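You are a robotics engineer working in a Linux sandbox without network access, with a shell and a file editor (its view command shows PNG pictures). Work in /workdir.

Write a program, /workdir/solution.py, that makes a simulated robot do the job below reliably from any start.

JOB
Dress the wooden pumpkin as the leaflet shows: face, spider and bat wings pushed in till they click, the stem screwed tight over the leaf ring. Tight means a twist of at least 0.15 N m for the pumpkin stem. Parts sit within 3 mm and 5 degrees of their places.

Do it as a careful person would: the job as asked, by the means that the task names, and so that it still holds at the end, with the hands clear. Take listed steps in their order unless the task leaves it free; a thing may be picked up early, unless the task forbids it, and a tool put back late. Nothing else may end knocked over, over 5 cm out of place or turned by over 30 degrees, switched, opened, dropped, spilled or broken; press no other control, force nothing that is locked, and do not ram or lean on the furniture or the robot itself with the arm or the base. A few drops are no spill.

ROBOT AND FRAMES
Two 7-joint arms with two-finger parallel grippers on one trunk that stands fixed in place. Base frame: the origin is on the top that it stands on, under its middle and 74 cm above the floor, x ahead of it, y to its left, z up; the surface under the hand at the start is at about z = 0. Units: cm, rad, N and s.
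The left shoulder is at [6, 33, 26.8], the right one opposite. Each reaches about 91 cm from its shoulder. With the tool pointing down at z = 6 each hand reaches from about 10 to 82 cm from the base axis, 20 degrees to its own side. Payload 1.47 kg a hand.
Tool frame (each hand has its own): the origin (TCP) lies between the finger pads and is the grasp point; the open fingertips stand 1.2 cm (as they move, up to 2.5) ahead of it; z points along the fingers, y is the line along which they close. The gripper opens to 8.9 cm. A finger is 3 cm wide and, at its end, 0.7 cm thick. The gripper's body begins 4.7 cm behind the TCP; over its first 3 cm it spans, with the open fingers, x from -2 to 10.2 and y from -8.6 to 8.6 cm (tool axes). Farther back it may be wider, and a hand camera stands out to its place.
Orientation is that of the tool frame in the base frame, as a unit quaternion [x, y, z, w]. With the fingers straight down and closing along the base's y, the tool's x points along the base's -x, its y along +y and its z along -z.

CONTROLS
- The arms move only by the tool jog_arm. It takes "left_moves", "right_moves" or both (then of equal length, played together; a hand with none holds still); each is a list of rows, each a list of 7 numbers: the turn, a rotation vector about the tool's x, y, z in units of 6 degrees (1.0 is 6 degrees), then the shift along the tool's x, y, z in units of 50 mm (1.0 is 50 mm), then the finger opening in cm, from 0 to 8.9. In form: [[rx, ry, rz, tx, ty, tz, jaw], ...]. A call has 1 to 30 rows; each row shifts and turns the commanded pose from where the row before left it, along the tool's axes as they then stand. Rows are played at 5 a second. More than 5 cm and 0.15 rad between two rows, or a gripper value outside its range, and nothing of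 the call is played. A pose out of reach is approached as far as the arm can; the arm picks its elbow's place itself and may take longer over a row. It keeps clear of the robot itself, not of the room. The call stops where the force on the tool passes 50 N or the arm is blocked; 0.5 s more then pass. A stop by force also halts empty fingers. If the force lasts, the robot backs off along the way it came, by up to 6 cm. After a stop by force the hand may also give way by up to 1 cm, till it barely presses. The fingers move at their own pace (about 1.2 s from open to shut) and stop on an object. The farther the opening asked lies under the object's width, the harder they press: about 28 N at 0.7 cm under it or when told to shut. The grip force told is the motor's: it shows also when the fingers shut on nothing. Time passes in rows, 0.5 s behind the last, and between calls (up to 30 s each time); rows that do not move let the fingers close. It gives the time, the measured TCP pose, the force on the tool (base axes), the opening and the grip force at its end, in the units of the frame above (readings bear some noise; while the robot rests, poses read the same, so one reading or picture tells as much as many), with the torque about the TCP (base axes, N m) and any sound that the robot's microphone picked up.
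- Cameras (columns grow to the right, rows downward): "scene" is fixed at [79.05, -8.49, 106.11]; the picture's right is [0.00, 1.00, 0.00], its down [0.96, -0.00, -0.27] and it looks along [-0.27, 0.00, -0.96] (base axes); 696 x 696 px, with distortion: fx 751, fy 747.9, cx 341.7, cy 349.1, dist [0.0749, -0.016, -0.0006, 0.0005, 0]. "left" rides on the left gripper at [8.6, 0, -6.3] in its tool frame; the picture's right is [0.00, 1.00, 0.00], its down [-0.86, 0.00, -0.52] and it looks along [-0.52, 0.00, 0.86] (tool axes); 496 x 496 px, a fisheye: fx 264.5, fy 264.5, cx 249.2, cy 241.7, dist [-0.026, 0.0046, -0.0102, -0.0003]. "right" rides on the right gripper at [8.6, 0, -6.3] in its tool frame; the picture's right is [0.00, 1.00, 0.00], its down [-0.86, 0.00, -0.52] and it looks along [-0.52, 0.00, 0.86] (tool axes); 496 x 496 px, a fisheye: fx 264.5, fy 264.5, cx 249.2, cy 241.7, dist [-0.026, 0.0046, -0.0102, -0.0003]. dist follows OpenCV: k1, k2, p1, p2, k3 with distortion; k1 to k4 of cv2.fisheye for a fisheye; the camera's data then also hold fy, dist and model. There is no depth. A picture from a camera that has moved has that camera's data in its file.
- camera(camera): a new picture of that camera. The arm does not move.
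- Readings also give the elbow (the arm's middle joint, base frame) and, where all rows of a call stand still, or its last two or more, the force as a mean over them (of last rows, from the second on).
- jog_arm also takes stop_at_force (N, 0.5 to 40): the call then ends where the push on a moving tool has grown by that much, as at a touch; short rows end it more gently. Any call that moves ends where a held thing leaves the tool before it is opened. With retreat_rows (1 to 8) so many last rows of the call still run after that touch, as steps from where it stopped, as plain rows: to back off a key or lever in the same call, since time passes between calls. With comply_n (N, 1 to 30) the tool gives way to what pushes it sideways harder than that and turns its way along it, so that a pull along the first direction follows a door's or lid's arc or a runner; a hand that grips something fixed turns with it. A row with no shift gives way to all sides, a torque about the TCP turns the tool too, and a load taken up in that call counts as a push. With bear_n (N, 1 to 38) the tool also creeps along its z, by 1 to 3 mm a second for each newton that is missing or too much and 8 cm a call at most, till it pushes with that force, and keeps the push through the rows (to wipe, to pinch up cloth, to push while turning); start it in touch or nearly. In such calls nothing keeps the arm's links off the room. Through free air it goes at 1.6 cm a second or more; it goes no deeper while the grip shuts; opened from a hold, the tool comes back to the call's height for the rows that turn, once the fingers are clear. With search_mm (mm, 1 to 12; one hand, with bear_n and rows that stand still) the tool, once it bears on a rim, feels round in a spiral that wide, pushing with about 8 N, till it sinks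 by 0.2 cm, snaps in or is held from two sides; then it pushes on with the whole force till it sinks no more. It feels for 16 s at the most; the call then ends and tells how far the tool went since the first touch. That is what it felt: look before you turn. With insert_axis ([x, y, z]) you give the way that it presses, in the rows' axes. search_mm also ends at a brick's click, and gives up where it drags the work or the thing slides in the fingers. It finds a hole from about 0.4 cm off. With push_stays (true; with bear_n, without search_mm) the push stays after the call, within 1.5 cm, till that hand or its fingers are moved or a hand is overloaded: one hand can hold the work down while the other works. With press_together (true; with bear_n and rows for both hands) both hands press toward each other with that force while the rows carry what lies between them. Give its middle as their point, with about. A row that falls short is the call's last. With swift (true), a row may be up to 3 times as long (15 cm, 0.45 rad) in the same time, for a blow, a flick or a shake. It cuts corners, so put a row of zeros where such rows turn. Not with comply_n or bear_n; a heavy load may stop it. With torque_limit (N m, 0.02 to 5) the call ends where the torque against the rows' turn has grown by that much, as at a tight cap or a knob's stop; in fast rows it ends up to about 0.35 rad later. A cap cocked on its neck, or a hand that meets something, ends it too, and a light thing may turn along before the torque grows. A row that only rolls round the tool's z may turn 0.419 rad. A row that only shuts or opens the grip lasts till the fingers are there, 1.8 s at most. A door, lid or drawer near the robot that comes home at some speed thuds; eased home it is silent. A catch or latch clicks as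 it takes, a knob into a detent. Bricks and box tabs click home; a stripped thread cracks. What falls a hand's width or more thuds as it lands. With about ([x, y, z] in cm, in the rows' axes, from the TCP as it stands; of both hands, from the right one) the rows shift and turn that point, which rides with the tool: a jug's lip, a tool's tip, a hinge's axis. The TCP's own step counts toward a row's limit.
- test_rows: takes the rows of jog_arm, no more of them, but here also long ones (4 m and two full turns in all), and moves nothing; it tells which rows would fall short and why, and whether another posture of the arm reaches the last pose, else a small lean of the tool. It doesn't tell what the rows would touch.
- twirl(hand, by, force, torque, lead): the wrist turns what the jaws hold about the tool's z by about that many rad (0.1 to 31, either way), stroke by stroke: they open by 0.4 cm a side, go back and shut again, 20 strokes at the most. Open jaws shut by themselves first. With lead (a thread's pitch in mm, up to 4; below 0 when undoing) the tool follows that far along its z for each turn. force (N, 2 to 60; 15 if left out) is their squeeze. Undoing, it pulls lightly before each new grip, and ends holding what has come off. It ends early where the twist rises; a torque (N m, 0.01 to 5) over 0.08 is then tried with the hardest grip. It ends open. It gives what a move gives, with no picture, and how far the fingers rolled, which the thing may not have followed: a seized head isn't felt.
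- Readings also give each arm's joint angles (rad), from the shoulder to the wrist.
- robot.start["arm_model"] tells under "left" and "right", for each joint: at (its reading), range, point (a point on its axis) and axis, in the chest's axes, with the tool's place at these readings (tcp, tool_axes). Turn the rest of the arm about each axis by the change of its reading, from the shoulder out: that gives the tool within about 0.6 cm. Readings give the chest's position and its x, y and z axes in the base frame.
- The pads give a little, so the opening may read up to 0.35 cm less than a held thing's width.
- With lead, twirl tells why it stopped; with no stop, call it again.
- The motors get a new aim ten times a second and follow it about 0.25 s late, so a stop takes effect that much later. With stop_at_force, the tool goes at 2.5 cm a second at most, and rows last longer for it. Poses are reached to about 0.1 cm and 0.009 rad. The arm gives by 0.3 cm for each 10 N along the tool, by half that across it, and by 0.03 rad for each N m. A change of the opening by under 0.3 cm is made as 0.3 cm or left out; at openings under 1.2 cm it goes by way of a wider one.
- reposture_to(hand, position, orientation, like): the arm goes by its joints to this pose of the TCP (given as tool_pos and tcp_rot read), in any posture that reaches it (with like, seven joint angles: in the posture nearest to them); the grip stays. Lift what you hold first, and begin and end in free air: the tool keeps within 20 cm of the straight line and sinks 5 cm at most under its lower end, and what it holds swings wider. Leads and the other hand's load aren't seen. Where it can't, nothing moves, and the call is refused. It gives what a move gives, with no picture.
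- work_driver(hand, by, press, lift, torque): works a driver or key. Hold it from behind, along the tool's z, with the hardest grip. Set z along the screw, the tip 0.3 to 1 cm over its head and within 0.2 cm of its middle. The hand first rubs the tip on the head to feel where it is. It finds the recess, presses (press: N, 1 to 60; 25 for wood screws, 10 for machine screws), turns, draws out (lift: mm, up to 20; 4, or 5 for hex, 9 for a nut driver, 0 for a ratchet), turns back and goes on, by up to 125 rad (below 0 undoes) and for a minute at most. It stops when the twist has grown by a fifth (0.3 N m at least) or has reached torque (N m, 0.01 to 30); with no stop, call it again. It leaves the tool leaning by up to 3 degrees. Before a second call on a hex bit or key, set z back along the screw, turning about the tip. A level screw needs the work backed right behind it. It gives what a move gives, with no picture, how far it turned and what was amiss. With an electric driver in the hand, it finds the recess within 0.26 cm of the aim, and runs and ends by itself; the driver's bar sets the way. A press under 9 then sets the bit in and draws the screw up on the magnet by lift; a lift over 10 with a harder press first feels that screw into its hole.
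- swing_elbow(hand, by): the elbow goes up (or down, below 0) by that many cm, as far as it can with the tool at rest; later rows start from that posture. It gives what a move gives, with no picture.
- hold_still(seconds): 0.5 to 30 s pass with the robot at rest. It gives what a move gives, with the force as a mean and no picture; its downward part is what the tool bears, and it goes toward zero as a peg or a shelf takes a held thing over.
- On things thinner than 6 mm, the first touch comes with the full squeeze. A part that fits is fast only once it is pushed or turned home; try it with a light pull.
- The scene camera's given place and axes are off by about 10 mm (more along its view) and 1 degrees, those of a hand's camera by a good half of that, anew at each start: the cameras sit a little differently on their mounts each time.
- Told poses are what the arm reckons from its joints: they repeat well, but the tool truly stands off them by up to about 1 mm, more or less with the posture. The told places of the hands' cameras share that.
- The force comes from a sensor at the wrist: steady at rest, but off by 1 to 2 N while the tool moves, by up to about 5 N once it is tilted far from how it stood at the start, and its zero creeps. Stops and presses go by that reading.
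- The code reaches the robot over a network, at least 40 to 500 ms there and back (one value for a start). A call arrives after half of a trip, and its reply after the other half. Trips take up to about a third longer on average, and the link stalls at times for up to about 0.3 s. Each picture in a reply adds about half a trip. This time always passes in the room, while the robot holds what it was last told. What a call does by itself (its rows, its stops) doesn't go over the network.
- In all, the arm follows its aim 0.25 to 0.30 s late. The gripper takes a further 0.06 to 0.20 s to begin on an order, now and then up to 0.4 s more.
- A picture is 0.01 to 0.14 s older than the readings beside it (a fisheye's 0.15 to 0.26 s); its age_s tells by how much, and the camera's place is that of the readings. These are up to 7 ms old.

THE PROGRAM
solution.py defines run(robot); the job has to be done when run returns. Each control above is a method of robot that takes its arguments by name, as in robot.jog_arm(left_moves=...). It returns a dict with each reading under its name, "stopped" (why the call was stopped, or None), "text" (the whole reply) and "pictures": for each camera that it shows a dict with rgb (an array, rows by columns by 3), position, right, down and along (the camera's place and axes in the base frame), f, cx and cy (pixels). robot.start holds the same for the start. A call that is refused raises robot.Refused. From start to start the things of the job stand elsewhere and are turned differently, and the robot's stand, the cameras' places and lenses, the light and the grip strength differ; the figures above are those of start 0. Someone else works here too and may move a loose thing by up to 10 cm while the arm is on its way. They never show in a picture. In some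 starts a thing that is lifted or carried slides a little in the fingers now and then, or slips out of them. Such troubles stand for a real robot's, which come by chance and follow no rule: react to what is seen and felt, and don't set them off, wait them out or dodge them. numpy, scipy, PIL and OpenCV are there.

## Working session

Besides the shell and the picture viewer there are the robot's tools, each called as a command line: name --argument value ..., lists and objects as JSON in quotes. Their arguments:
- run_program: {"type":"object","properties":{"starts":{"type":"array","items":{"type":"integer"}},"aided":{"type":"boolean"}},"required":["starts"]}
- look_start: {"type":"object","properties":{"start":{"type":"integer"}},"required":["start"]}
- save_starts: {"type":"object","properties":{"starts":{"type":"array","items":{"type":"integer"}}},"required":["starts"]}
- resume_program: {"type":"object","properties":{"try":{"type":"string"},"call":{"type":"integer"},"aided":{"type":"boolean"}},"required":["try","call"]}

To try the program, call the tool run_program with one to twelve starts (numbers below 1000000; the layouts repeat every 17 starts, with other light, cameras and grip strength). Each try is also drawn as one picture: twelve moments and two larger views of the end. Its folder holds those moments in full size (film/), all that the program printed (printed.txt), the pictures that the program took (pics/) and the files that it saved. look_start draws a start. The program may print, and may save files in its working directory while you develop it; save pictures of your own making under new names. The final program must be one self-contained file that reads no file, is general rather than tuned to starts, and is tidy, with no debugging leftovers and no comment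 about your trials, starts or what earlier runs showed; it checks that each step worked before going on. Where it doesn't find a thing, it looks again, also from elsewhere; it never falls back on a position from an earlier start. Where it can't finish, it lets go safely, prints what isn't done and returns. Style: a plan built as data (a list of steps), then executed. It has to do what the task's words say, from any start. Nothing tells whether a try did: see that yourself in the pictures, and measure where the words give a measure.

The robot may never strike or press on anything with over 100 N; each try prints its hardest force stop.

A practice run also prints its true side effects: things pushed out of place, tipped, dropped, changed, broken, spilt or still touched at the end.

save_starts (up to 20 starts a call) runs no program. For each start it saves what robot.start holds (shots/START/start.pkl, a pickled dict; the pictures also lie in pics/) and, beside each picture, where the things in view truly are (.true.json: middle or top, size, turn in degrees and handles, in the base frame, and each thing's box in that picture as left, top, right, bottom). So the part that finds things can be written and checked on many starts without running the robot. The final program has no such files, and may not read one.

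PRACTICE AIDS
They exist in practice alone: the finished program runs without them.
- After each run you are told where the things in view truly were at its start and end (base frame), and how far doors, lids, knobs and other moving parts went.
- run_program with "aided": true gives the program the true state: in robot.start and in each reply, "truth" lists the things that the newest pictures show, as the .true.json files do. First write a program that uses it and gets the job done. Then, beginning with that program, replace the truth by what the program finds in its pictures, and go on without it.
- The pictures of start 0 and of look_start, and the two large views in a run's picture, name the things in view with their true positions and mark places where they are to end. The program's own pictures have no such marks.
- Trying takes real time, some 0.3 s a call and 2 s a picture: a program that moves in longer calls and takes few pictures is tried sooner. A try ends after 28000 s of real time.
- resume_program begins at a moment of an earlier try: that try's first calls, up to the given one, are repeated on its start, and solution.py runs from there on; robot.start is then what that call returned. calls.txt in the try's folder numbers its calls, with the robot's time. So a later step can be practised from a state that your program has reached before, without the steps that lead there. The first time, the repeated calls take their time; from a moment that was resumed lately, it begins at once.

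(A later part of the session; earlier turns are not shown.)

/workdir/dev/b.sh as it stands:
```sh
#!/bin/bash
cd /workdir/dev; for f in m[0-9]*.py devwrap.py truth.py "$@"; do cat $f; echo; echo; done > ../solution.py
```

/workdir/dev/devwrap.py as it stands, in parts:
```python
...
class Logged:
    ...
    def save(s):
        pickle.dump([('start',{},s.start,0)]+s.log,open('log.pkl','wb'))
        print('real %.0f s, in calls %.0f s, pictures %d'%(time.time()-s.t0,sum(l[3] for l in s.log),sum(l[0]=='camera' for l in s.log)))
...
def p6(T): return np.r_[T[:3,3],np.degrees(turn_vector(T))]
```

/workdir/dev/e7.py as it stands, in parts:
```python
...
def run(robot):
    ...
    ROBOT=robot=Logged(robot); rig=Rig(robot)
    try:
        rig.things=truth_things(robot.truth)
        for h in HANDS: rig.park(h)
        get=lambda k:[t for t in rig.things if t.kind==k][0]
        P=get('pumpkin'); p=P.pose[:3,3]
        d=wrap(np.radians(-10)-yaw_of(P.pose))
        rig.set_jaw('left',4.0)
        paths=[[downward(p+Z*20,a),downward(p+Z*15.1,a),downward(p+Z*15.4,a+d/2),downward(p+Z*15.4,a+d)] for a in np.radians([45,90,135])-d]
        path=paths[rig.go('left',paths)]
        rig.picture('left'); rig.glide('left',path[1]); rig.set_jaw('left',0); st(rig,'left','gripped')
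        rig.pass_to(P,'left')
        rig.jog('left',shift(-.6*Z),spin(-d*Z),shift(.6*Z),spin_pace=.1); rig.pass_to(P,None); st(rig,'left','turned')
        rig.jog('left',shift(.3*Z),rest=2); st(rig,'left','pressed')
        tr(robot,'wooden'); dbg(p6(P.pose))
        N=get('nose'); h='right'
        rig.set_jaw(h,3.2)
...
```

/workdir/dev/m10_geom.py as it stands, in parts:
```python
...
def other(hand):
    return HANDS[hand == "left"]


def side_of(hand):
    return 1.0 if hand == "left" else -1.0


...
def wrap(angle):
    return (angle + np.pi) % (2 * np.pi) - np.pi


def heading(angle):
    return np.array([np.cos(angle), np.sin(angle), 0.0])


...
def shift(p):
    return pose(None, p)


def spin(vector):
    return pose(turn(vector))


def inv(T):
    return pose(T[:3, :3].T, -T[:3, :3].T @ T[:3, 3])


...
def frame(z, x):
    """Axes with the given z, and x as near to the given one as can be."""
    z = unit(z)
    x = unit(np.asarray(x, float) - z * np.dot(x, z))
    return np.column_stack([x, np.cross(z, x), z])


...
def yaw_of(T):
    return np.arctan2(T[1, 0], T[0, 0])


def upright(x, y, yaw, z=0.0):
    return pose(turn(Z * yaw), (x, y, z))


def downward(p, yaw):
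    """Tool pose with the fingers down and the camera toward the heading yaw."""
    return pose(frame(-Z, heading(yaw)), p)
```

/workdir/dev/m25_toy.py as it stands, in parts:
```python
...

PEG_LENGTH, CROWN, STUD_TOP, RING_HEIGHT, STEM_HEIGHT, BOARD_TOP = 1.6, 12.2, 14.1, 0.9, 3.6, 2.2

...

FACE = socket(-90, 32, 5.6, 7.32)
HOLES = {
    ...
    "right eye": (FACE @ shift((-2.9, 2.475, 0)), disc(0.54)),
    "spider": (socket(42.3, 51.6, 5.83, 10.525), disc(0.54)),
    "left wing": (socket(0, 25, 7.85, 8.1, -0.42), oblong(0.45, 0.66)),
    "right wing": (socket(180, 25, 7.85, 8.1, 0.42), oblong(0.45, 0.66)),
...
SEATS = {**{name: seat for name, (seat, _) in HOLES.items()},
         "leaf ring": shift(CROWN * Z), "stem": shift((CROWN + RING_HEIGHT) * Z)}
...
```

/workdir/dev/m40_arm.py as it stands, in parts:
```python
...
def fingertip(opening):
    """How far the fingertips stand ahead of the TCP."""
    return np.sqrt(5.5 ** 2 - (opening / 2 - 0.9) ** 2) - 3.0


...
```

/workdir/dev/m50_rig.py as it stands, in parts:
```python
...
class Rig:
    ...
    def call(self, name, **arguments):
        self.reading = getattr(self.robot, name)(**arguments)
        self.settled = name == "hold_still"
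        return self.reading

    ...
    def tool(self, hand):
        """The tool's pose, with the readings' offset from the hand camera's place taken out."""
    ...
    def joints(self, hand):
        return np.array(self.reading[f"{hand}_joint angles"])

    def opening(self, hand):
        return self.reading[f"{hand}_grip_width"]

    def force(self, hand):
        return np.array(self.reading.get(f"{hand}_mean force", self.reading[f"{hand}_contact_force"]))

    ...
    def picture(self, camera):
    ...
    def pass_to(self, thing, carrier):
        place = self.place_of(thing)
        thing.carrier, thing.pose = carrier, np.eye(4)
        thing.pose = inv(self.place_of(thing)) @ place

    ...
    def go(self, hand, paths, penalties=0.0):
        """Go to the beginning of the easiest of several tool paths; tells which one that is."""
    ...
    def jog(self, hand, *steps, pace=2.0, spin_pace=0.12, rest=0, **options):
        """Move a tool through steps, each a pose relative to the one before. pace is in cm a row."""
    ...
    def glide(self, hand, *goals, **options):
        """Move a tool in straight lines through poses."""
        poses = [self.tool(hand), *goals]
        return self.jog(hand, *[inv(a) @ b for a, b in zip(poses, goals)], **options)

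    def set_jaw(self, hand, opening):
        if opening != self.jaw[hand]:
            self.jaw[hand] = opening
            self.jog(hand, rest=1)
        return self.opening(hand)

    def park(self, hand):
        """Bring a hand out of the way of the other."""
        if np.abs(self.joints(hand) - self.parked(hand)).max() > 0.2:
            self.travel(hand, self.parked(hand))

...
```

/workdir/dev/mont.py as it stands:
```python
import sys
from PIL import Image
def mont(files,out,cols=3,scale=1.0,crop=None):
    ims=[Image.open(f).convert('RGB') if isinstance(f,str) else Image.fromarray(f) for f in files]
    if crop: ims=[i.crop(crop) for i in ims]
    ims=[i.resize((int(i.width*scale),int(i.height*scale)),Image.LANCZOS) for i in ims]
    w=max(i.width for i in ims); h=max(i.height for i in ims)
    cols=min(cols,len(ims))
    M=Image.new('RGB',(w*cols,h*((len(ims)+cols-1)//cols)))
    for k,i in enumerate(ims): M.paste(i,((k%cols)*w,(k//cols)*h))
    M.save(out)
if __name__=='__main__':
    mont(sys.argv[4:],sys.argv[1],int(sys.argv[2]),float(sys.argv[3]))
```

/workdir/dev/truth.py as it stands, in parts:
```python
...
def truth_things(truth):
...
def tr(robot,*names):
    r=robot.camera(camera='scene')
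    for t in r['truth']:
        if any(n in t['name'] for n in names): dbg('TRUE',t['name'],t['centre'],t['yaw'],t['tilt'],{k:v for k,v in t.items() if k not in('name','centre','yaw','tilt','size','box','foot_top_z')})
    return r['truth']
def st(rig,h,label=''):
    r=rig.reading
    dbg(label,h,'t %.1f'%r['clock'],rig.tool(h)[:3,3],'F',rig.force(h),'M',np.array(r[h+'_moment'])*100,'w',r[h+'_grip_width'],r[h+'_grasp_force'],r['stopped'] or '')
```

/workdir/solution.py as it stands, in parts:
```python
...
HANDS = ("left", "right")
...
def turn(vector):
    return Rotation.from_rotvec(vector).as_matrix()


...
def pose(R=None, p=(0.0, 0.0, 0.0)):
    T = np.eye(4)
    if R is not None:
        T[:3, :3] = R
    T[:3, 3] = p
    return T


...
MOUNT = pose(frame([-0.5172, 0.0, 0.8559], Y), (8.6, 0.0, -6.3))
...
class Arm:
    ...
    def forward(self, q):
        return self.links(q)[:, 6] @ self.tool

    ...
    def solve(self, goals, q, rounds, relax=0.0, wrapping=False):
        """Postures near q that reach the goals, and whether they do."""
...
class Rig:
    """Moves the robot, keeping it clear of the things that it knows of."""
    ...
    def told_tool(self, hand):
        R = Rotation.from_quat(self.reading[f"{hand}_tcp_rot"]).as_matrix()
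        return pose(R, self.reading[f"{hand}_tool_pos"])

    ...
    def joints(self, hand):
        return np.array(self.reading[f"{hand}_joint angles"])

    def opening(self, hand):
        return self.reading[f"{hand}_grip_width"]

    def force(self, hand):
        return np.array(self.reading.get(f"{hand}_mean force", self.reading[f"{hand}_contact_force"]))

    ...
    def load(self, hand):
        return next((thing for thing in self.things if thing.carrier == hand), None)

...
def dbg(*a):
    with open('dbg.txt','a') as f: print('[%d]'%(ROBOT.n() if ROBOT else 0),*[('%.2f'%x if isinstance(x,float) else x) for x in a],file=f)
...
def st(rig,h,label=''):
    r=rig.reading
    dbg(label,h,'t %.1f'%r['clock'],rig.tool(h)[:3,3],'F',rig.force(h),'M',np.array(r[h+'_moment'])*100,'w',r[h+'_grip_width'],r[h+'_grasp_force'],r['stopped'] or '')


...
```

run_program --starts '[2]' --aided true

```text
start 2: the program ran to its end; ended at 6 s after 3 calls; force stops 0; side effects: none; picture: runs/009_start2/film.png
truly, at the start (base frame, cm): wooden pumpkin middle [57.4, 7.3, 7.1], turned 110.0 degrees; pumpkin leaf ring middle [53.0, 28.5, 2.7], turned 90.0 degrees; pumpkin nose middle [58.0, -21.5, 2.1], turned 90.0 degrees; pumpkin mouth middle [60.5, 28.5, 2.1], turned 90.0 degrees; pumpkin eye middle [60.0, -12.5, 2.1], turned 90.0 degrees; pumpkin eye middle [32.0, 30.4, 1.5], turned 26.0 degrees; pumpkin stem middle [44.5, 28.5, 4.0], turned 90.0 degrees; toy spider middle [67.7, -10.4, 1.3], turned 103.0 degrees; bat wing middle [44.6, -21.5, 4.9], turned 90.0 degrees; bat wing middle [43.1, 38.5, 4.9], turned 90.0 degrees; pumpkin leaflet middle [23.3, 0.7, 13.3], turned 83.0 degrees; right pumpkin parts board middle [52.0, 33.0, 1.1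], turned 90.0 degrees; left pumpkin parts board middle [52.0, -17.0, 1.1], turned 90.0 degrees
truly, at the end (base frame, cm): wooden pumpkin middle [57.4, 7.3, 7.1], turned 110.0 degrees; pumpkin leaf ring middle [53.0, 28.5, 2.7], turned 90.0 degrees; pumpkin nose middle [58.0, -21.5, 2.1], turned 90.0 degrees; pumpkin mouth middle [60.5, 28.5, 2.1], turned 90.0 degrees; pumpkin eye middle [60.0, -12.5, 2.1], turned 90.0 degrees; pumpkin eye middle [32.0, 30.4, 1.5], turned 26.0 degrees; pumpkin stem middle [44.5, 28.5, 4.0], turned 90.0 degrees; toy spider middle [67.7, -10.4, 1.3], turned 103.0 degrees; bat wing middle [44.6, -21.5, 4.9], turned 90.0 degrees; bat wing middle [43.1, 38.5, 4.9], turned 90.0 degrees; right pumpkin parts board middle [52.0, 33.0, 1.1], turned 90.0 degrees; left pumpkin parts board middle [52.0, -17.0, 1.1], turned 90.0 degrees; orange t-shirt middle [33.3, 59.2, 3.3], its own corners (two of the hem, then the upper outer ends) [[38.8, 62.3, 0.6], [37.7, 55.7, 0.6], [35.2, 50.8, 0.8], [30.5, 61.6, 0.5]], the middle of its top edge [33.3, 53.0, 3.1], 21% lying open; small laundry bin middle [34.5, 58.5, 3.8], turned 90.0 degrees
real 5 s, in calls 5 s, pictures 0
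```

```bash
cd /workdir && cat runs/009*/dbg.txt
```

```text
[3] Traceback (most recent call last):
  File "solution.py", line 969, in run
    path=paths[rig.go('left',paths)]
               ~~~~~~^^^^^^^^^^^^^^
  File "solution.py", line 867, in go
    raise Setback(f"the {hand} arm cannot get there")
<run_path>.Setback: the left arm cannot get there
```

```bash
cd /workdir/dev && sed -i "s/np.radians(\[45,90,135\])-d/np.radians([0,15,45,90,135,180])-d/" e7.py && ./b.sh e7.py && cat > fake.py <<'E'
"""kinematic stand-in for dry runs: python fake.py START"""
import sys,os,json,glob
exec(open('/workdir/solution.py').read())
class Fake:
    class Refused(Exception): pass
    def __init__(s,n):
        s.start=pickle.load(open(f'/workdir/shots/{n}/start.pkl','rb'))
        T={}
        for f in glob.glob(f'/workdir/shots/{n}/pics/*.true.json'):
            for t in json.load(open(f)).get('things') or []: T[t['name'],tuple(t['centre'])]=t
        s.start['truth']=list(T.values())
        s.arms=Rig(s).arms; s.q={h:np.array(s.start[h+'_joint angles']) for h in HANDS}; s.w=dict.fromkeys(HANDS,8.8); s.t=0
    def rd(s):
        r={'stopped':None,'text':'','clock':s.t}
        for h in HANDS:
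            T=s.arms[h].forward(s.q[h])[0]
            r.update({h+'_tool_pos':T[:3,3],h+'_tcp_rot':Rotation.from_matrix(T[:3,:3]).as_quat(),h+'_joint angles':s.q[h],h+'_grip_width':s.w[h],h+'_contact_force':np.zeros(3),h+'_moment':np.zeros(3),h+'_grasp_force':0})
        return r
    def reposture_to(s,hand,like,**k): s.t+=1.5+np.abs(s.q[hand]-like).max(); s.q[hand]=np.array(like); return s.rd()
    def hold_still(s,**k): s.t+=1.1; return s.rd()
    def twirl(s,**k): return s.rd()
    def jog_arm(s,**k):
        for h in HANDS:
            T=s.arms[h].forward(s.q[h])[0]
            for r in k.get(h+'_moves',[]):
                T=T@pose(turn(np.radians(6)*np.array(r[:3])),5*np.array(r[3:6])); q,ok=s.arms[h].solve(T,s.q[h][None],8); s.q[h]=q[0]; s.w[h]=r[6] or 1.8; s.t+=.2
                if not ok[0]: dbg('FAKE unreachable')
        s.t+=.7; return s.rd()
    def camera(s,camera):
        p=dict(s.start['pictures'][camera])
        if camera in HANDS:
            T=s.arms[camera].forward(s.q[camera])[0]@MOUNT; p.update(position=T[:3,3],right=T[:3,0],down=T[:3,1],along=T[:3,2])
        return {'pictures':{camera:p},'text':'','truth':s.start['truth']}
if __name__=='__main__':
    os.makedirs('/tmp/fk',exist_ok=True); os.chdir('/tmp/fk'); open('dbg.txt','w')
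    run(Fake(int(sys.argv[1]))); print(open('dbg.txt').read()[-int(sys.argv[2]) if sys.argv[2:] else -1500:])
E
python fake.py 2 700
```

```text
real 0 s, in calls 0 s, pictures 11
lder [0. 0. 0.] [57.4  7.3 14.8]
[39] step right t 50.2 [56.07 -0.22  8.59] F [0. 0. 0.] M [0. 0. 0.] w 1.80 0 
[39]     [ 0.  -0.   0.4] [0. 0. 0.] holder [0. 0. 0.] [57.4  7.3 14.8]
[40] step right t 51.5 [56.1  -0.05  8.49] F [0. 0. 0.] M [0. 0. 0.] w 1.80 0 
[40]     [ 0.  -0.   0.6] [0. 0. 0.] holder [0. 0. 0.] [57.4  7.3 14.8]
[41] step right t 52.8 [56.13  0.11  8.38] F [0. 0. 0.] M [0. 0. 0.] w 1.80 0 
[41]     [ 0.  -0.   0.8] [0. 0. 0.] holder [0. 0. 0.] [57.4  7.3 14.8]
[44] TRUE wooden pumpkin [57.4, 7.3, 7.1] 110.00 0 {}
[44] TRUE pumpkin nose [58.0, -21.5, 2.1] 90.00 0 {}
[49] TRUE wooden pumpkin [57.4, 7.3, 7.1] 110.00 0 {}
[49] TRUE pumpkin nose [58.0, -21.5, 2.1] 90.00 0 {}
```

run_program --starts '[2]' --aided true

```text
start 2: the program ran to its end; ended at 61 s after 49 calls; force stops 0; side effects: pumpkin toy is still touched; picture: runs/010_start2/film.png
truly, at the start (base frame, cm): wooden pumpkin middle [57.4, 7.3, 7.1], turned 110.0 degrees; pumpkin leaf ring middle [53.0, 28.5, 2.7], turned 90.0 degrees; pumpkin nose middle [58.0, -21.5, 2.1], turned 90.0 degrees; pumpkin mouth middle [60.5, 28.5, 2.1], turned 90.0 degrees; pumpkin eye middle [60.0, -12.5, 2.1], turned 90.0 degrees; pumpkin eye middle [32.0, 30.4, 1.5], turned 26.0 degrees; pumpkin stem middle [44.5, 28.5, 4.0], turned 90.0 degrees; toy spider middle [67.7, -10.4, 1.3], turned 103.0 degrees; bat wing middle [44.6, -21.5, 4.9], turned 90.0 degrees; bat wing middle [43.1, 38.5, 4.9], turned 90.0 degrees; pumpkin leaflet middle [23.3, 0.7, 13.3], turned 83.0 degrees; right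 pumpkin parts board middle [52.0, 33.0, 1.1], turned 90.0 degrees; left pumpkin parts board middle [52.0, -17.0, 1.1], turned 90.0 degrees
truly, at the end (base frame, cm): wooden pumpkin middle [57.5, 7.9, 7.2], turned -14.0 degrees; pumpkin leaf ring middle [53.0, 28.5, 2.7], turned 90.0 degrees; pumpkin nose middle [60.1, -3.7, 0.7], turned -164.0 degrees; pumpkin mouth middle [60.5, 28.5, 2.1], turned 90.0 degrees; pumpkin eye middle [60.0, -12.5, 2.1], turned 90.0 degrees; pumpkin eye middle [32.0, 30.4, 1.5], turned 26.0 degrees; pumpkin stem middle [44.5, 28.5, 4.0], turned 90.0 degrees; toy spider middle [67.7, -10.4, 1.3], turned 103.0 degrees; bat wing middle [44.6, -21.5, 4.9], turned 90.0 degrees; bat wing middle [43.1, 38.5, 4.9], turned 90.0 degrees; left pumpkin parts board middle [52.0, -17.0, 1.1], turned 90.0 degrees; right pumpkin parts board middle [52.0, 33.0, 1.1], turned 90.0 degrees; pumpkin leaflet middle [23.3, 0.7, 13.3], turned 83.0 degrees
real 92 s, in calls 91 s, pictures 11
```

```bash
cd /workdir && cat runs/010*/dbg.txt
```

```text
[8] gripped left t 12.9 [57.45  7.36 15.14] F [ 0.93  0.43 -0.23] M [ 2. -3.  2.] w 0.96 27.70 
[9] turned left t 18.2 [57.46  7.33 15.18] F [-1.4  1.5 -1.7] M [-1.  0. -3.] w 0.92 28.40 
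[10] pressed left t 19.4 [57.44  7.34 15.17] F [-2.98  2.78  3.14] M [ 4. 10. -1.] w 0.92 28.30 
[11] TRUE wooden pumpkin [57.2, 7.6, 7.1] -14.00 0 {}
[11] [ 57.38   7.45   0.04   0.16   0.2  -10.1 ]
[17] gripped right t 28.5 [ 58.06 -21.46   5.04] F [ 0.13 -0.03  0.16] M [2. 0. 0.] w 1.80 27.90 
[18] lifted right t 29.8 [ 58.04 -21.4   11.03] F [-0.2 -0.1 -0.1] M [ 0. -3. -1.] w 1.80 28.00 
[23] seat [56.04 -0.49  8.79]
[27] before right t 37.5 [55.7 -2.2  9.9] F [0.94 3.39 1.97] M [-51.  12.   7.] w 1.80 28.10 
[28] step right t 39.1 [55.72 -2.02  9.84] F [0.98 3.3  1.87] M [-50.  14.   9.] w 1.80 28.00 
[28]     [-0.05 -0.07 -1.87] [ 0.4  -3.39  1.93] holder [-2.73  2.62  2.97] [57.39  7.35 15.18]
[29] step right t 40.4 [55.75 -1.84  9.7 ] F [0.98 3.33 1.98] M [-48.  11.   5.] w 1.80 27.60 
[29]     [-0.05 -0.05 -1.65] [ 0.39 -3.5   1.9 ] holder [-2.73  2.61  3.01] [57.39  7.35 15.18]
[30] step right t 41.6 [55.8  -1.81  9.63] F [-0.14  0.67  3.96] M [-49.  12.   7.] w 1.80 27.80 
[30]     [-0.01 -0.01 -1.58] [-0.25 -3.7  -1.54] holder [-2.97  3.02  2.94] [57.39  7.35 15.18]
[31] step right t 42.9 [55.84 -1.81  9.62] F [-2.92 -2.04  7.15] M [-45.  15.  13.] w 1.80 27.40 
[31]     [ 0.03 -0.   -1.56] [-2.51 -4.77 -5.9 ] holder [-2.6   3.06  2.76] [57.43  7.39 15.17]
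[32] step right t 44.2 [55.93 -1.74  9.61] F [-3.22 -3.91  8.83] M [-45.  15.  12.] w 1.80 27.80 
[32]     [ 0.11 -0.04 -1.49] [-2.49 -5.2  -8.39] holder [-1.73  4.01  2.74] [57.49  7.48 15.16]
[33] step right t 45.4 [55.98 -1.7   9.6 ] F [-3.62 -5.34  9.53] M [-46.  14.  12.] w 1.80 27.80 
[33]     [ 0.15 -0.06 -1.44] [ -2.63  -5.02 -10.02] holder [-1.25  4.43  2.62] [57.52  7.52 15.16]
[34] step right t 46.7 [56.05 -1.62  9.56] F [-4.13 -6.59 10.92] M [-46.  15.  13.] w 1.80 28.10 
[34]     [ 0.21 -0.07 -1.34] [ -2.92  -5.51 -11.87] holder [-0.52  5.94  2.71] [57.57  7.64 15.17]
[35] step right t 48.0 [56.19 -1.51  9.54] F [-4.52 -7.88 12.38] M [-41.  13.  11.] w 1.80 27.90 
[35]     [ 0.33 -0.12 -1.22] [ -3.08  -6.05 -13.77] holder [0.18 6.87 2.66] [57.63  7.75 15.16]
[36] step right t 49.2 [56.22 -1.52  9.52] F [-5.2  -9.71 14.25] M [-40.  13.  11.] w 1.80 27.60 
[36]     [ 0.36 -0.1  -1.21] [ -3.43  -6.63 -16.39] holder [0.21 6.87 2.57] [57.64  7.75 15.16]
[37] step right t 50.5 [56.36 -1.33  9.41] F [-4.05 -9.98 14.11] M [-41.  10.   6.] w 1.80 27.80 
[37]     [ 0.46 -0.12 -0.98] [ -2.25  -6.48 -16.37] holder [0.3  7.51 2.62] [57.64  7.82 15.15]
[38] step right t 51.7 [56.42 -1.31  9.35] F [ -5.26 -11.64  15.71] M [-42.  14.  11.] w 1.80 27.80 
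[38]     [ 0.52 -0.08 -0.92] [ -3.15  -6.87 -18.78] holder [0.32 7.63 2.61] [57.64  7.82 15.15]
[39] step right t 53.0 [56.44 -1.23  9.29] F [ -5.2  -12.56  15.96] M [-42.  14.  10.] w 1.80 28.30 
[39]     [ 0.52 -0.08 -0.82] [ -2.93  -6.61 -19.68] holder [0.33 7.59 2.61] [57.64  7.82 15.15]
[40] step right t 54.3 [56.51 -0.98  9.14] F [ -4.4  -11.54  15.44] M [-41.  12.   8.] w 1.80 28.00 
[40]     [ 0.55 -0.08 -0.52] [ -2.32  -6.77 -18.43] holder [0.28 7.62 2.66] [57.64  7.82 15.15]
[41] step right t 55.5 [56.5  -0.93  9.09] F [ -5.01 -12.86  16.26] M [-46.  13.   9.] w 1.80 27.90 
[41]     [ 0.53 -0.07 -0.45] [ -2.69  -6.73 -20.06] holder [0.24 7.68 2.64] [57.64  7.82 15.15]
[44] TRUE wooden pumpkin [57.5, 8.0, 7.1] -14.00 0 {}
[44] TRUE pumpkin nose [56.6, 0.9, 7.9] -9.00 58 {}
[49] TRUE wooden pumpkin [57.5, 7.9, 7.2] -14.00 1 {}
[49] TRUE pumpkin nose [60.1, -3.7, 0.7] -164.00 90 {}
```

```bash
cd /workdir/dev && ls ../runs/010*/pics/*.png; python mont.py ../v/a.png 3 1 $(ls ../runs/010*/pics/*.png | grep -v -e 000_ -e scene | sed -n '1p;3p;4p;5p;6p;7p')
```

```text
../runs/010_start2/pics/000_left.png
../runs/010_start2/pics/000_right.png
../runs/010_start2/pics/000_scene.png
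../runs/010_start2/pics/007_left.png
../runs/010_start2/pics/014_scene.png
../runs/010_start2/pics/019_right.png
../runs/010_start2/pics/025_right.png
../runs/010_start2/pics/028_right.png
../runs/010_start2/pics/032_right.png
../runs/010_start2/pics/033_left.png
../runs/010_start2/pics/052_right.png
../runs/010_start2/pics/054_scene.png
../runs/010_start2/pics/058_right.png
../runs/010_start2/pics/059_scene.png
```

View /workdir/v/a.png

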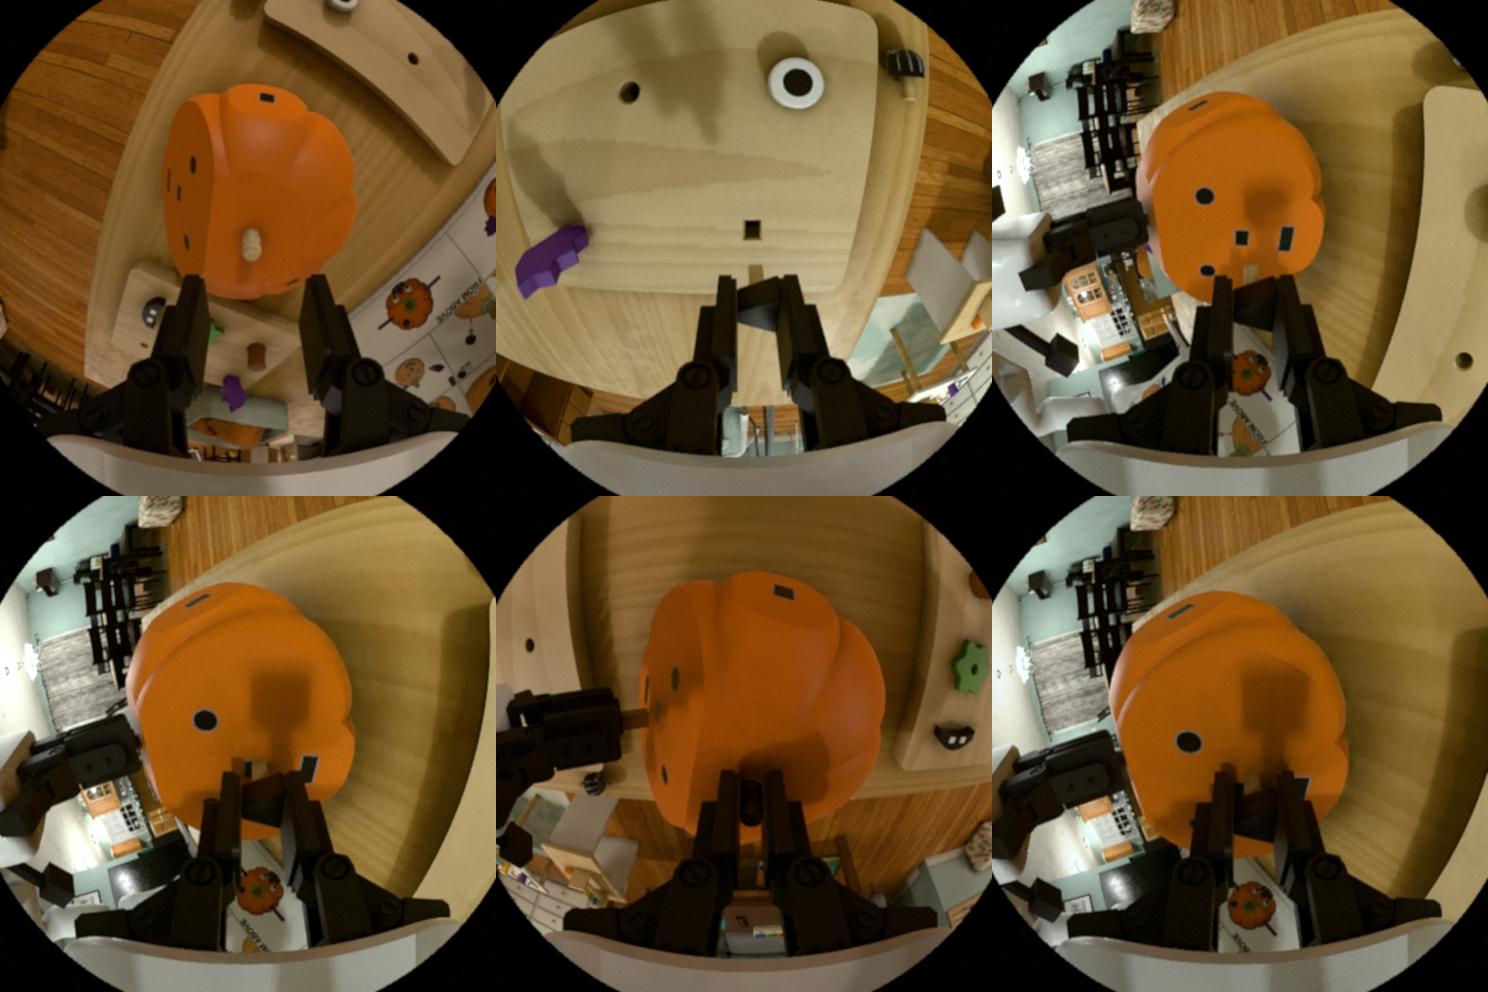

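```bash
cd /workdir/dev && sed -n 20,26p ../runs/010*/calls.txt; cat > e8.py <<'E'
def grasp(T,depth,w,roll):
    return T@pose(frame(-Z,heading(roll)),Z*(depth+fingertip(w)))
def run(robot):
    global ROBOT
    ROBOT=robot=Logged(robot); rig=Rig(robot); rig.jaw={'left':0,'right':0}; h='right'
    try:
        P=upright(57.2,7.6,np.radians(-14))
        S=grasp(P@SEATS['nose'],.3,1.8,0); rig.picture(h)
        rig.glide(h,S@shift(-2.0*Z)); rig.picture(h); rig.picture('left'); st(rig,h,'before'); f0=rig.force(h)
        for i in range(16):
            rig.jog(h,shift(.2*Z),rest=2); dbg('   ',(inv(S)@rig.tool(h))[:3,3],(rig.force(h)-f0)@S[:3,:3],'holder',rig.force('left'),rig.tool('left')[:3,3])
            if rig.reading['stopped'] or abs(rig.force(h)@S[:3,2])>35: break
        dbg({k:v for k,v in rig.reading.items() if not k.startswith(('left','right','truth','text','chest'))})
        rig.picture(h); tr(robot,'wooden','nose')
        rig.set_jaw(h,3.2); rig.jog(h,shift(-5*Z)); rig.picture(h); tr(robot,'wooden','nose')
    except Exception: dbg(traceback.format_exc())
    finally: robot.save()
E
./b.sh e8.py
```

```text
20 31.2 s camera
21 34.1 s reposture_to
22 35.2 s hold_still
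23 35.3 s camera
24 36.5 s jog_arm
25 37.5 s hold_still
26 37.7 s camera
```

resume_program --try "010_start2" --call 22 --aided true

```text
start 2: the program ran to its end; ended at 65 s after 29 calls; force stops 0; side effects: pumpkin toy is still touched; picture: runs/011_start2/film.png
truly, at the start (base frame, cm): wooden pumpkin middle [57.4, 7.3, 7.1], turned 110.0 degrees; pumpkin leaf ring middle [53.0, 28.5, 2.7], turned 90.0 degrees; pumpkin nose middle [58.0, -21.5, 2.1], turned 90.0 degrees; pumpkin mouth middle [60.5, 28.5, 2.1], turned 90.0 degrees; pumpkin eye middle [60.0, -12.5, 2.1], turned 90.0 degrees; pumpkin eye middle [32.0, 30.4, 1.5], turned 26.0 degrees; pumpkin stem middle [44.5, 28.5, 4.0], turned 90.0 degrees; toy spider middle [67.7, -10.4, 1.3], turned 103.0 degrees; bat wing middle [44.6, -21.5, 4.9], turned 90.0 degrees; bat wing middle [43.1, 38.5, 4.9], turned 90.0 degrees; pumpkin leaflet middle [23.3, 0.7, 13.3], turned 83.0 degrees; right pumpkin parts board middle [52.0, 33.0, 1.1], turned 90.0 degrees; left pumpkin parts board middle [52.0, -17.0, 1.1], turned 90.0 degrees
truly, at the end (base frame, cm): wooden pumpkin middle [57.4, 7.7, 7.1], turned -15.0 degrees; pumpkin leaf ring middle [53.0, 28.5, 2.7], turned 90.0 degrees; pumpkin nose middle [55.9, 2.4, 7.5], turned -15.0 degrees; pumpkin mouth middle [60.5, 28.5, 2.1], turned 90.0 degrees; pumpkin eye middle [60.0, -12.5, 2.1], turned 90.0 degrees; pumpkin eye middle [32.0, 30.4, 1.5], turned 26.0 degrees; pumpkin stem middle [44.5, 28.5, 4.0], turned 90.0 degrees; toy spider middle [67.7, -10.4, 1.3], turned 103.0 degrees; bat wing middle [44.6, -21.5, 4.9], turned 90.0 degrees; bat wing middle [43.1, 38.5, 4.9], turned 90.0 degrees; left pumpkin parts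 board middle [52.0, -17.0, 1.1], turned 90.0 degrees; right pumpkin parts board middle [52.0, 33.0, 1.1], turned 90.0 degrees; pumpkin leaflet middle [23.3, 0.7, 13.3], turned 83.0 degrees
real 57 s, in calls 57 s, pictures 7
```

```bash
cd /workdir && cat runs/011*/dbg.txt
```

```text
[5] before right t 37.8 [54.77 -1.76  9.85] F [0.83 3.26 1.93] M [-49.  14.   4.] w 1.80 27.30 
[6]     [-0.06 -0.01 -1.76] [-0.03  0.12 -0.08] holder [-2.72  2.62  2.99] [57.4   7.38 15.15]
[7]     [-0.02 -0.04 -1.63] [ 0.18 -0.06 -0.68] holder [-2.91  2.73  3.08] [57.4   7.38 15.15]
[8]     [-0.01 -0.08 -1.54] [-0.28 -0.85 -3.56] holder [-2.98  3.15  2.96] [57.4   7.42 15.13]
[9]     [ 0.06 -0.17 -1.26] [ 1.44 -1.41 -2.35] holder [-2.4   3.26  2.84] [57.42  7.44 15.14]
[10]     [ 0.04 -0.14 -1.04] [ 2.01 -2.52 -1.63] holder [-1.8   3.14  2.72] [57.43  7.44 15.14]
[11]     [ 0.05 -0.17 -0.85] [ 2.18 -2.54 -1.76] holder [-1.57  3.11  2.71] [57.43  7.44 15.14]
[12]     [ 0.05 -0.18 -0.67] [ 2.3  -2.56 -1.76] holder [-1.54  3.1   2.69] [57.43  7.44 15.14]
[13]     [ 0.05 -0.18 -0.44] [ 2.85 -2.17 -0.64] holder [-1.45  3.05  2.59] [57.43  7.44 15.14]
[14]     [ 0.06 -0.16 -0.27] [ 2.41 -2.17 -1.61] holder [-1.44  3.06  2.62] [57.43  7.44 15.14]
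[15]     [ 0.06 -0.17 -0.22] [ 1.37 -2.39 -4.01] holder [-1.4   3.03  2.54] [57.43  7.44 15.14]
[16]     [ 0.04 -0.16 -0.16] [-0.17 -2.91 -8.14] holder [-1.37  3.04  2.53] [57.43  7.44 15.14]
[17]    <jog_arm> heard: snap
[17]     [ 0.03 -0.2  -0.07] [ -1.88  -3.73 -11.89] holder [-1.4   3.05  2.59] [57.43  7.43 15.14]
[18]     [ 0.06 -0.23  0.  ] [ -3.27  -4.7  -14.91] holder [-1.03  3.24  2.53] [57.45  7.47 15.14]
[19]     [ 0.13 -0.26  0.14] [ -3.22  -5.34 -16.25] holder [-0.52  4.19  2.49] [57.51  7.56 15.14]
[20]     [ 0.14 -0.29  0.29] [ -3.22  -5.17 -17.77] holder [-0.05  4.62  2.52] [57.54  7.62 15.13]
[21]     [ 0.19 -0.31  0.36] [ -4.34  -6.05 -20.28] holder [0.1 4.6 2.5] [57.54  7.62 15.13]
[21] {'stopped': None, 'clock': 58.5, 'pictures': {}}
[24] TRUE wooden pumpkin [57.4, 7.8, 7.1] -15.00 0 {}
[24] TRUE pumpkin nose [55.9, 2.5, 7.5] -15.00 58 {}
[29] TRUE wooden pumpkin [57.4, 7.7, 7.1] -15.00 0 {}
[29] TRUE pumpkin nose [55.9, 2.4, 7.5] -15.00 58 {}
```

```bash
cd /workdir/dev && sed -i 's/socket(-90, 32, 5.6, 7.32)/socket(-90, 32, 5.6, 7.52)/; s/5.83, 10.525/5.83, 10.72/; s/7.85, 8.1,/7.85, 8.3,/; s/12.2, 14.1,/12.2, 14.2,/' m25_toy.py && cat > x9.py <<'E'
import json,glob
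def grasp(T,depth,w,roll):
    return T@pose(frame(-Z,heading(roll)),Z*(depth+fingertip(w)))
class Ex:
    def __init__(s,robot,n):
        s.robot=robot; s.rig=Rig(robot); T={}
        for f in glob.glob(f'/workdir/shots/{n}/pics/*.true.json'):
            for t in json.load(open(f)).get('things') or []: T[t['name'],tuple(t['centre'])]=t
        s.rig.things=truth_things(T.values()); s.P=s.get('pumpkin')
    def get(s,k,h='left'): return sorted([t for t in s.rig.things if t.kind==k and t.carrier is None],key=lambda t:-side_of(h)*t.pose[1,3])[0]
    def pump(s,cam,*names):
        s.rig.picture(cam)
        for t in s.robot.truth:
            if any(n in t['name'] for n in ('wooden',)+names): dbg('TRUE',t['name'],t['centre'],t['yaw'],t['tilt'],t['foot_top_z'],{k:v for k,v in t.items() if k not in('name','centre','yaw','tilt','size','box','foot_top_z')})
        for t in truth_things(s.robot.truth):
            if t.kind=='pumpkin': s.P.pose=t.pose
    def hold(s,h,yaw,z=15.1,w=3.0):
        rig=s.rig;P=s.P; p=P.pose[:3,3]; d=wrap(np.radians(yaw)-yaw_of(P.pose)); rig.set_jaw(h,w)
        paths=[[downward(p+Z*(z+4),a),downward(p+Z*z,a),downward(p+Z*z,a+d/2),downward(p+Z*z,a+d)] for a in side_of(h)*np.radians([0,15,45,90,135,180])-d]
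        path=paths[rig.go(h,paths)]
        rig.picture(h); rig.glide(h,path[1]); rig.set_jaw(h,0); st(rig,h,'gripped')
        if abs(d)>.2:
            rig.jog(h,shift(-1.0*Z),rest=2); st(rig,h,'lifted'); s.pump(h)
            rig.jog(h,spin(-d*Z),shift(1.1*Z),spin_pace=.12,pace=.5); st(rig,h,'turned')
        s.pump(h)
    def leave(s,h,w=4.0):
        s.rig.set_jaw(h,w); s.rig.jog(h,shift(-5*Z)); s.rig.picture(h); s.rig.park(h)
    def take(s,h,N,depth,w,rolls,up=5):
        rig=s.rig; rig.set_jaw(h,w+1.4)
        Gs=[grasp(N.pose,depth,w,np.radians(r)) for r in rolls]; G=Gs[rig.go(h,[[G@shift(-(up+2)*Z),G] for G in Gs])]; rig.picture(h); rig.glide(h,G); rig.set_jaw(h,0); st(rig,h,'gripped'); rig.pass_to(N,h)
        rig.jog(h,shift(-up*Z)); rig.picture(h)
    def push(s,h,N,seat,off=(0,0),rolls=(0,)):
        rig=s.rig
        Ss=[s.P.pose@SEATS[seat]@spin(Z*np.radians(r))@inv(N.pose) for r in rolls]
        S=Ss[rig.go(h,[[S@shift(-6*Z),S] for S in Ss])]; rig.picture(h); rig.glide(h,S@shift((*off,-1.9))); rig.picture(h); rig.picture(other(h)); f0=rig.force(h); st(rig,h,'before')
        for i in range(2):
            rig.jog(h,rest=10,bear_n=18,search_mm=4); dbg('   ',rig.reading['clock'],p6(inv(S)@rig.tool(h)),(rig.force(h)-f0)@S[:3,:3],rig.reading['stopped']); st(rig,other(h))
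            if 'snap' in rig.reading['text']: break
        s.pump(h,N.kind); rig.set_jaw(h,rig.opening(h)+1.2); rig.jog(h,shift(-6*Z)); s.pump(h,N.kind)
        N.carrier=s.P; N.pose=SEATS[seat]
def run(robot):
    global ROBOT
    ROBOT=robot=Logged(robot)
    try: main(robot)
    except Exception: dbg(traceback.format_exc())
    finally: robot.save()
E
cat > e9.py <<'E'
def main(robot):
    e=Ex(robot,2); rig=e.rig
    for h in HANDS: rig.park(h)
    e.hold('left',-10)
    for k,seat,w,off in (('nose','nose',1.8,(0,0)),('eye','left eye',2.66,(.35,0)),):
        N=e.get(k,'right'); e.take('right',N,.3,w,[0]); e.push('right',N,seat,off)
    rig.park('right'); e.leave('left'); h='left'
    N=e.get('ring'); e.take(h,N,.2,5.4,[0,60,120,180,240,300])
    Ss=[e.P.pose@SEATS['leaf ring']@spin(Z*r)@inv(N.pose) for r in range(6)]
    S=Ss[rig.go(h,[[S@shift(-5*Z),S] for S in Ss])]; rig.picture(h); rig.glide(h,S@shift(-2.4*Z)); rig.picture(h); f0=rig.force(h)
    for i in range(9):
        rig.jog(h,shift(.3*Z),rest=2); dbg('   ',(inv(S)@rig.tool(h))[:3,3],(rig.force(h)-f0)@S[:3,:3])
        if abs(rig.force(h)[2]-f0[2])>8: break
    e.pump(h,'ring'); rig.set_jaw(h,7); rig.jog(h,shift(-6*Z)); e.pump(h,'ring'); N.carrier=e.P; N.pose=SEATS['leaf ring']
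    N=e.get('stem'); e.take(h,N,1.5,2.6,range(0,360,45))
    Ss=[e.P.pose@SEATS['stem']@spin(Z*r)@inv(N.pose) for r in range(6)]
    S=Ss[rig.go(h,[[S@shift(-5*Z),S,S@spin(Z*1.5),S@spin(Z*3),S@spin(Z*4.5)] for S in Ss])]; rig.picture(h); rig.glide(h,S@shift(-1.5*Z)); rig.picture(h); f0=rig.force(h)
    for i in range(9):
        rig.jog(h,shift(.2*Z),rest=2); dbg('   ',(inv(S)@rig.tool(h))[:3,3],(rig.force(h)-f0)@S[:3,:3])
        if abs(rig.force(h)[2]-f0[2])>5: break
    e.pump(h,'stem')
    for i in range(4):
        rig.jog(h,spin(Z*1.1),bear_n=6,torque_limit=.1); st(rig,h); e.pump(h,'stem')
E
./b.sh x9.py e9.py; python fake.py 2 500
```

```text
real 0 s, in calls 0 s, pictures 5
umpkin [57.4, 7.3, 7.1] 110.00 0 [0.0, 14.2] {}
[12] turned left t 19.8 [57.4  7.3 15. ] F [0. 0. 0.] M [0. 0. 0.] w 1.80 0 
[14] TRUE wooden pumpkin [57.4, 7.3, 7.1] 110.00 0 [0.0, 14.2] {}
[20] gripped right t 27.5 [ 58.  -21.5   5. ] F [0. 0. 0.] M [0. 0. 0.] w 1.80 0 
[23] Traceback (most recent call last):
  File "<string>", line 999, in run
  File "<string>", line 1009, in main
  File "<string>", line 990, in push
  File "<string>", line 867, in go
Setback: the right arm cannot get there
```

run_program --starts '[2]' --aided true

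```text
start 2: the program ran to its end; ended at 167 s after 130 calls; force stops 0; side effects: pumpkin stem is still touched; picture: runs/012_start2/film.png
truly, at the start (base frame, cm): wooden pumpkin middle [57.4, 7.3, 7.1], turned 110.0 degrees; pumpkin leaf ring middle [53.0, 28.5, 2.7], turned 90.0 degrees; pumpkin nose middle [58.0, -21.5, 2.1], turned 90.0 degrees; pumpkin mouth middle [60.5, 28.5, 2.1], turned 90.0 degrees; pumpkin eye middle [60.0, -12.5, 2.1], turned 90.0 degrees; pumpkin eye middle [32.0, 30.4, 1.5], turned 26.0 degrees; pumpkin stem middle [44.5, 28.5, 4.0], turned 90.0 degrees; toy spider middle [67.7, -10.4, 1.3], turned 103.0 degrees; bat wing middle [44.6, -21.5, 4.9], turned 90.0 degrees; bat wing middle [43.1, 38.5, 4.9], turned 90.0 degrees; pumpkin leaflet middle [23.3, 0.7, 13.3], turned 83.0 degrees; right pumpkin parts board middle [52.0, 33.0, 1.1], turned 90.0 degrees; left pumpkin parts board middle [52.0, -17.0, 1.1], turned 90.0 degrees
truly, at the end (base frame, cm): wooden pumpkin middle [57.5, 9.0, 7.1], turned -8.0 degrees; pumpkin leaf ring middle [57.5, 8.9, 12.7], turned 49.0 degrees; pumpkin nose middle [56.8, 3.5, 7.5], turned -8.0 degrees; pumpkin mouth middle [60.5, 28.5, 2.1], turned 90.0 degrees; pumpkin eye middle [59.8, 4.3, 9.4], turned -10.0 degrees; pumpkin eye middle [32.0, 30.4, 1.5], turned 26.0 degrees; pumpkin stem middle [57.5, 8.9, 15.6], turned 100.0 degrees; toy spider middle [67.7, -10.4, 1.3], turned 103.0 degrees; bat wing middle [44.6, -21.5, 4.9], turned 90.0 degrees; bat wing middle [43.1, 38.5, 4.9], turned 90.0 degrees; right pumpkin parts board middle [52.0, 33.0, 1.1], turned 90.0 degrees; left pumpkin parts board middle [52.0, -17.0, 1.1], turned 90.0 degrees; pumpkin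 leaflet middle [23.3, 0.7, 13.3], turned 83.0 degrees
real 240 s, in calls 239 s, pictures 33
```

```bash
cd /workdir && cat runs/012*/dbg.txt
```

```text
[8] gripped left t 12.5 [57.44  7.37 15.13] F [ 1.08  0.59 -0.32] M [-1. -6.  2.] w 0.96 27.70 
[9] lifted left t 13.8 [57.36  7.26 16.18] F [ 0.28  0.06 -8.94] M [-3.  5.  0.] w 0.92 28.30 
[11] TRUE wooden pumpkin [57.4, 7.2, 8.1] 107.00 1 [0.9, 15.4] {}
[12] turned left t 19.9 [57.36  7.28 15.2 ] F [-1.1  0.2 -5.1] M [-4.  1. -1.] w 0.92 27.40 
[14] TRUE wooden pumpkin [57.1, 7.5, 7.1] -14.00 1 [-0.1, 14.4] {}
[20] gripped right t 30.3 [ 58.   -21.49   5.06] F [0.19 0.07 0.02] M [1. 4. 0.] w 1.80 28.00 
[30] before right t 39.5 [54.83 -1.83 10.11] F [0.77 3.26 1.85] M [-48.  13.   3.] w 1.80 27.60 
[31]    <jog_arm> the right tool went since the first touch: [0.19, 0.57, -0.09] | heard: snap | stopped in row 10 (right hand): it sank and bears again, or is held from two sides; the commanded pose is now the measured one
[31]     44.80 [ 0.12 -0.37  0.64  0.38  0.43  0.5 ] [-0.78 -1.53 -6.62] stopped in row 10 (right hand): it sank and bears again, or is held from two sides; the commanded pose is now the measured one
[31]  left t 44.8 [57.56  7.84 15.21] F [-0.71  3.22 -3.75] M [-5.  6. -2.] w 0.92 28.70 stopped in row 10 (right hand): it sank and bears again, or is held from two sides; the commanded pose is now the measured one
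[33] TRUE wooden pumpkin [57.4, 8.1, 7.1] -15.00 0 [0.0, 14.3] {}
[33] TRUE pumpkin nose [56.0, 2.8, 7.5] -15.00 58 [5.9, 9.1] {}
[37] TRUE wooden pumpkin [57.4, 8.1, 7.1] -15.00 0 [0.0, 14.3] {}
[37] TRUE pumpkin nose [56.0, 2.8, 7.5] -15.00 58 [5.9, 9.1] {}
[43] gripped right t 58.1 [ 60.05 -12.55   4.94] F [ 0.05 -0.02  0.01] M [-1.  2.  0.] w 2.64 28.20 
[53] before right t 67.4 [58.42 -0.71 12.04] F [0.67 3.29 1.85] M [-47.  12.   0.] w 2.64 27.60 
[54]    <jog_arm> the right tool went since the first touch: [0.66, 0.84, -0.12] | heard: snap | stopped in row 10 (right hand): it sank and bears again, or is held from two sides; the commanded pose is now the measured one
[54]     76.10 [ 0.91 -0.48  1.07  0.68  0.21 -0.37] [ 0.39 -1.23 -7.09] stopped in row 10 (right hand): it sank and bears again, or is held from two sides; the commanded pose is now the measured one
[54]  left t 76.1 [57.78  8.39 15.39] F [ 0.13  3.83 -6.09] M [ 0.  6. -4.] w 0.96 27.60 stopped in row 10 (right hand): it sank and bears again, or is held from two sides; the commanded pose is now the measured one
[56] TRUE wooden pumpkin [57.5, 8.7, 7.2] -5.00 2 [-0.3, 14.7] {}
[56] TRUE pumpkin eye [60.1, 4.2, 9.4] -7.00 59 [7.4, 11.4] {}
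[56] TRUE pumpkin eye [32.0, 30.4, 1.5] 26.00 180 [0.0, 3.0] {}
[60] TRUE wooden pumpkin [57.6, 8.7, 7.2] -5.00 2 [-0.2, 14.6] {}
[60] TRUE pumpkin eye [60.1, 4.1, 9.5] -7.00 59 [7.4, 11.5] {}
[60] TRUE pumpkin eye [32.0, 30.4, 1.5] 26.00 180 [0.0, 3.0] {}
[72] gripped left t 99.8 [52.95 28.56  4.73] F [0.   0.2  0.15] M [-3. -2. -2.] w 5.48 27.00 
[83]     [ 0.03 -0.03 -2.12] [-0.11 -0.07  0.12]
[84]     [ 0.03 -0.04 -1.87] [-0.13 -0.17  0.36]
[85]     [ 0.04 -0.02 -1.57] [-0.02  0.02  0.4 ]
[86]     [ 0.04 -0.02 -1.3 ] [ 0.11 -0.14  0.48]
[87]     [ 0.06 -0.05 -0.98] [0.22 0.09 0.4 ]
[88]     [ 0.04 -0.04 -0.69] [-0.03 -0.28  0.41]
[89]     [ 0.05 -0.05 -0.36] [-0.01 -0.37  0.24]
[90]     [ 0.04 -0.05 -0.06] [ 0.4  -0.15  0.38]
[91]     [ 0.07 -0.11  0.05] [ 0.71  1.74 -2.79]
[93] TRUE wooden pumpkin [57.4, 8.8, 7.1] -5.00 0 [0.0, 14.2] {}
[93] TRUE pumpkin leaf ring [57.5, 8.7, 12.7] 52.00 0 [12.2, 13.1] {}
[97] TRUE wooden pumpkin [57.4, 8.8, 7.1] -5.00 0 [0.0, 14.2] {}
[97] TRUE pumpkin leaf ring [57.5, 8.7, 12.7] 52.00 0 [12.2, 13.1] {}
[103] gripped left t 132.4 [44.52 28.48  6.14] F [ 0.06 -0.01 -0.05] M [ 0.  2. -1.] w 2.60 28.00 
[113]     [-0.04 -0.08 -1.32] [ 0.23 -0.01 -0.2 ]
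[114]     [-0.04 -0.08 -1.14] [ 0.01 -0.11 -0.41]
[115]     [-0.1  -0.05 -1.04] [-0.62  0.36 -2.39]
[116]     [-0.09 -0.04 -1.04] [-0.97  0.01 -5.59]
[118] TRUE wooden pumpkin [57.3, 9.0, 7.1] -5.00 0 [0.0, 14.2] {}
[118] TRUE pumpkin stem [57.3, 8.9, 15.8] -8.00 0 [14.0, 17.6] {}
[119]  left t 154.0 [57.32  8.69 18.03] F [-3.2  0.6  5.9] M [-1.  7.  2.] w 2.60 27.60 
[121] TRUE wooden pumpkin [57.4, 9.0, 7.1] -5.00 0 [0.0, 14.2] {}
[121] TRUE pumpkin stem [57.4, 8.9, 15.8] -70.00 0 [13.9, 17.6] {}
[122]  left t 158.1 [57.29  8.77 17.98] F [-2.8  1.2  6.3] M [-6.  5. -3.] w 2.60 27.60 
[124] TRUE wooden pumpkin [57.4, 9.0, 7.1] -6.00 0 [0.0, 14.2] {}
[124] TRUE pumpkin stem [57.4, 8.9, 15.7] -134.00 0 [13.9, 17.5] {}
[125]  left t 162.1 [57.49  8.84 17.94] F [1.6 0.9 3.5] M [-5.  9.  1.] w 2.60 27.80 
[127] TRUE wooden pumpkin [57.5, 9.0, 7.1] -8.00 0 [0.0, 14.2] {}
[127] TRUE pumpkin stem [57.5, 8.9, 15.6] 164.00 0 [13.8, 17.4] {}
[128]  left t 166.0 [57.56  8.83 17.89] F [2.8 0.7 5.4] M [10. -4.  2.] w 2.60 28.20 
[130] TRUE wooden pumpkin [57.5, 9.0, 7.1] -8.00 0 [0.0, 14.2] {}
[130] TRUE pumpkin stem [57.5, 8.9, 15.6] 100.00 0 [13.8, 17.4] {}
```

```bash
cd /workdir/dev && cat > e10.py <<'E'
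def main(robot):
    e=Ex(robot,2); rig=e.rig; h='left'; rig.jaw[h]=0
    e.pump(h,'stem')
    for i in range(3):
        rig.call('twirl',hand=h,by=6.28,lead=3.5,force=15,torque=0.07); st(rig,h); s=rig.reading['stopped']; e.pump(h,'stem','ring')
        if s: break
    rig.set_jaw(h,0); dbg(rig.joints(h))
    for i in range(8):
        rig.jog(h,spin(Z*.1),spin_pace=.03,bear_n=15,push_stays=True,torque_limit=.3,rest=2); st(rig,h); dbg(np.degrees(yaw_of(rig.tool(h)))); e.pump(h,'stem')
E
./b.sh x9.py e10.py
```

```text
(no output)
```

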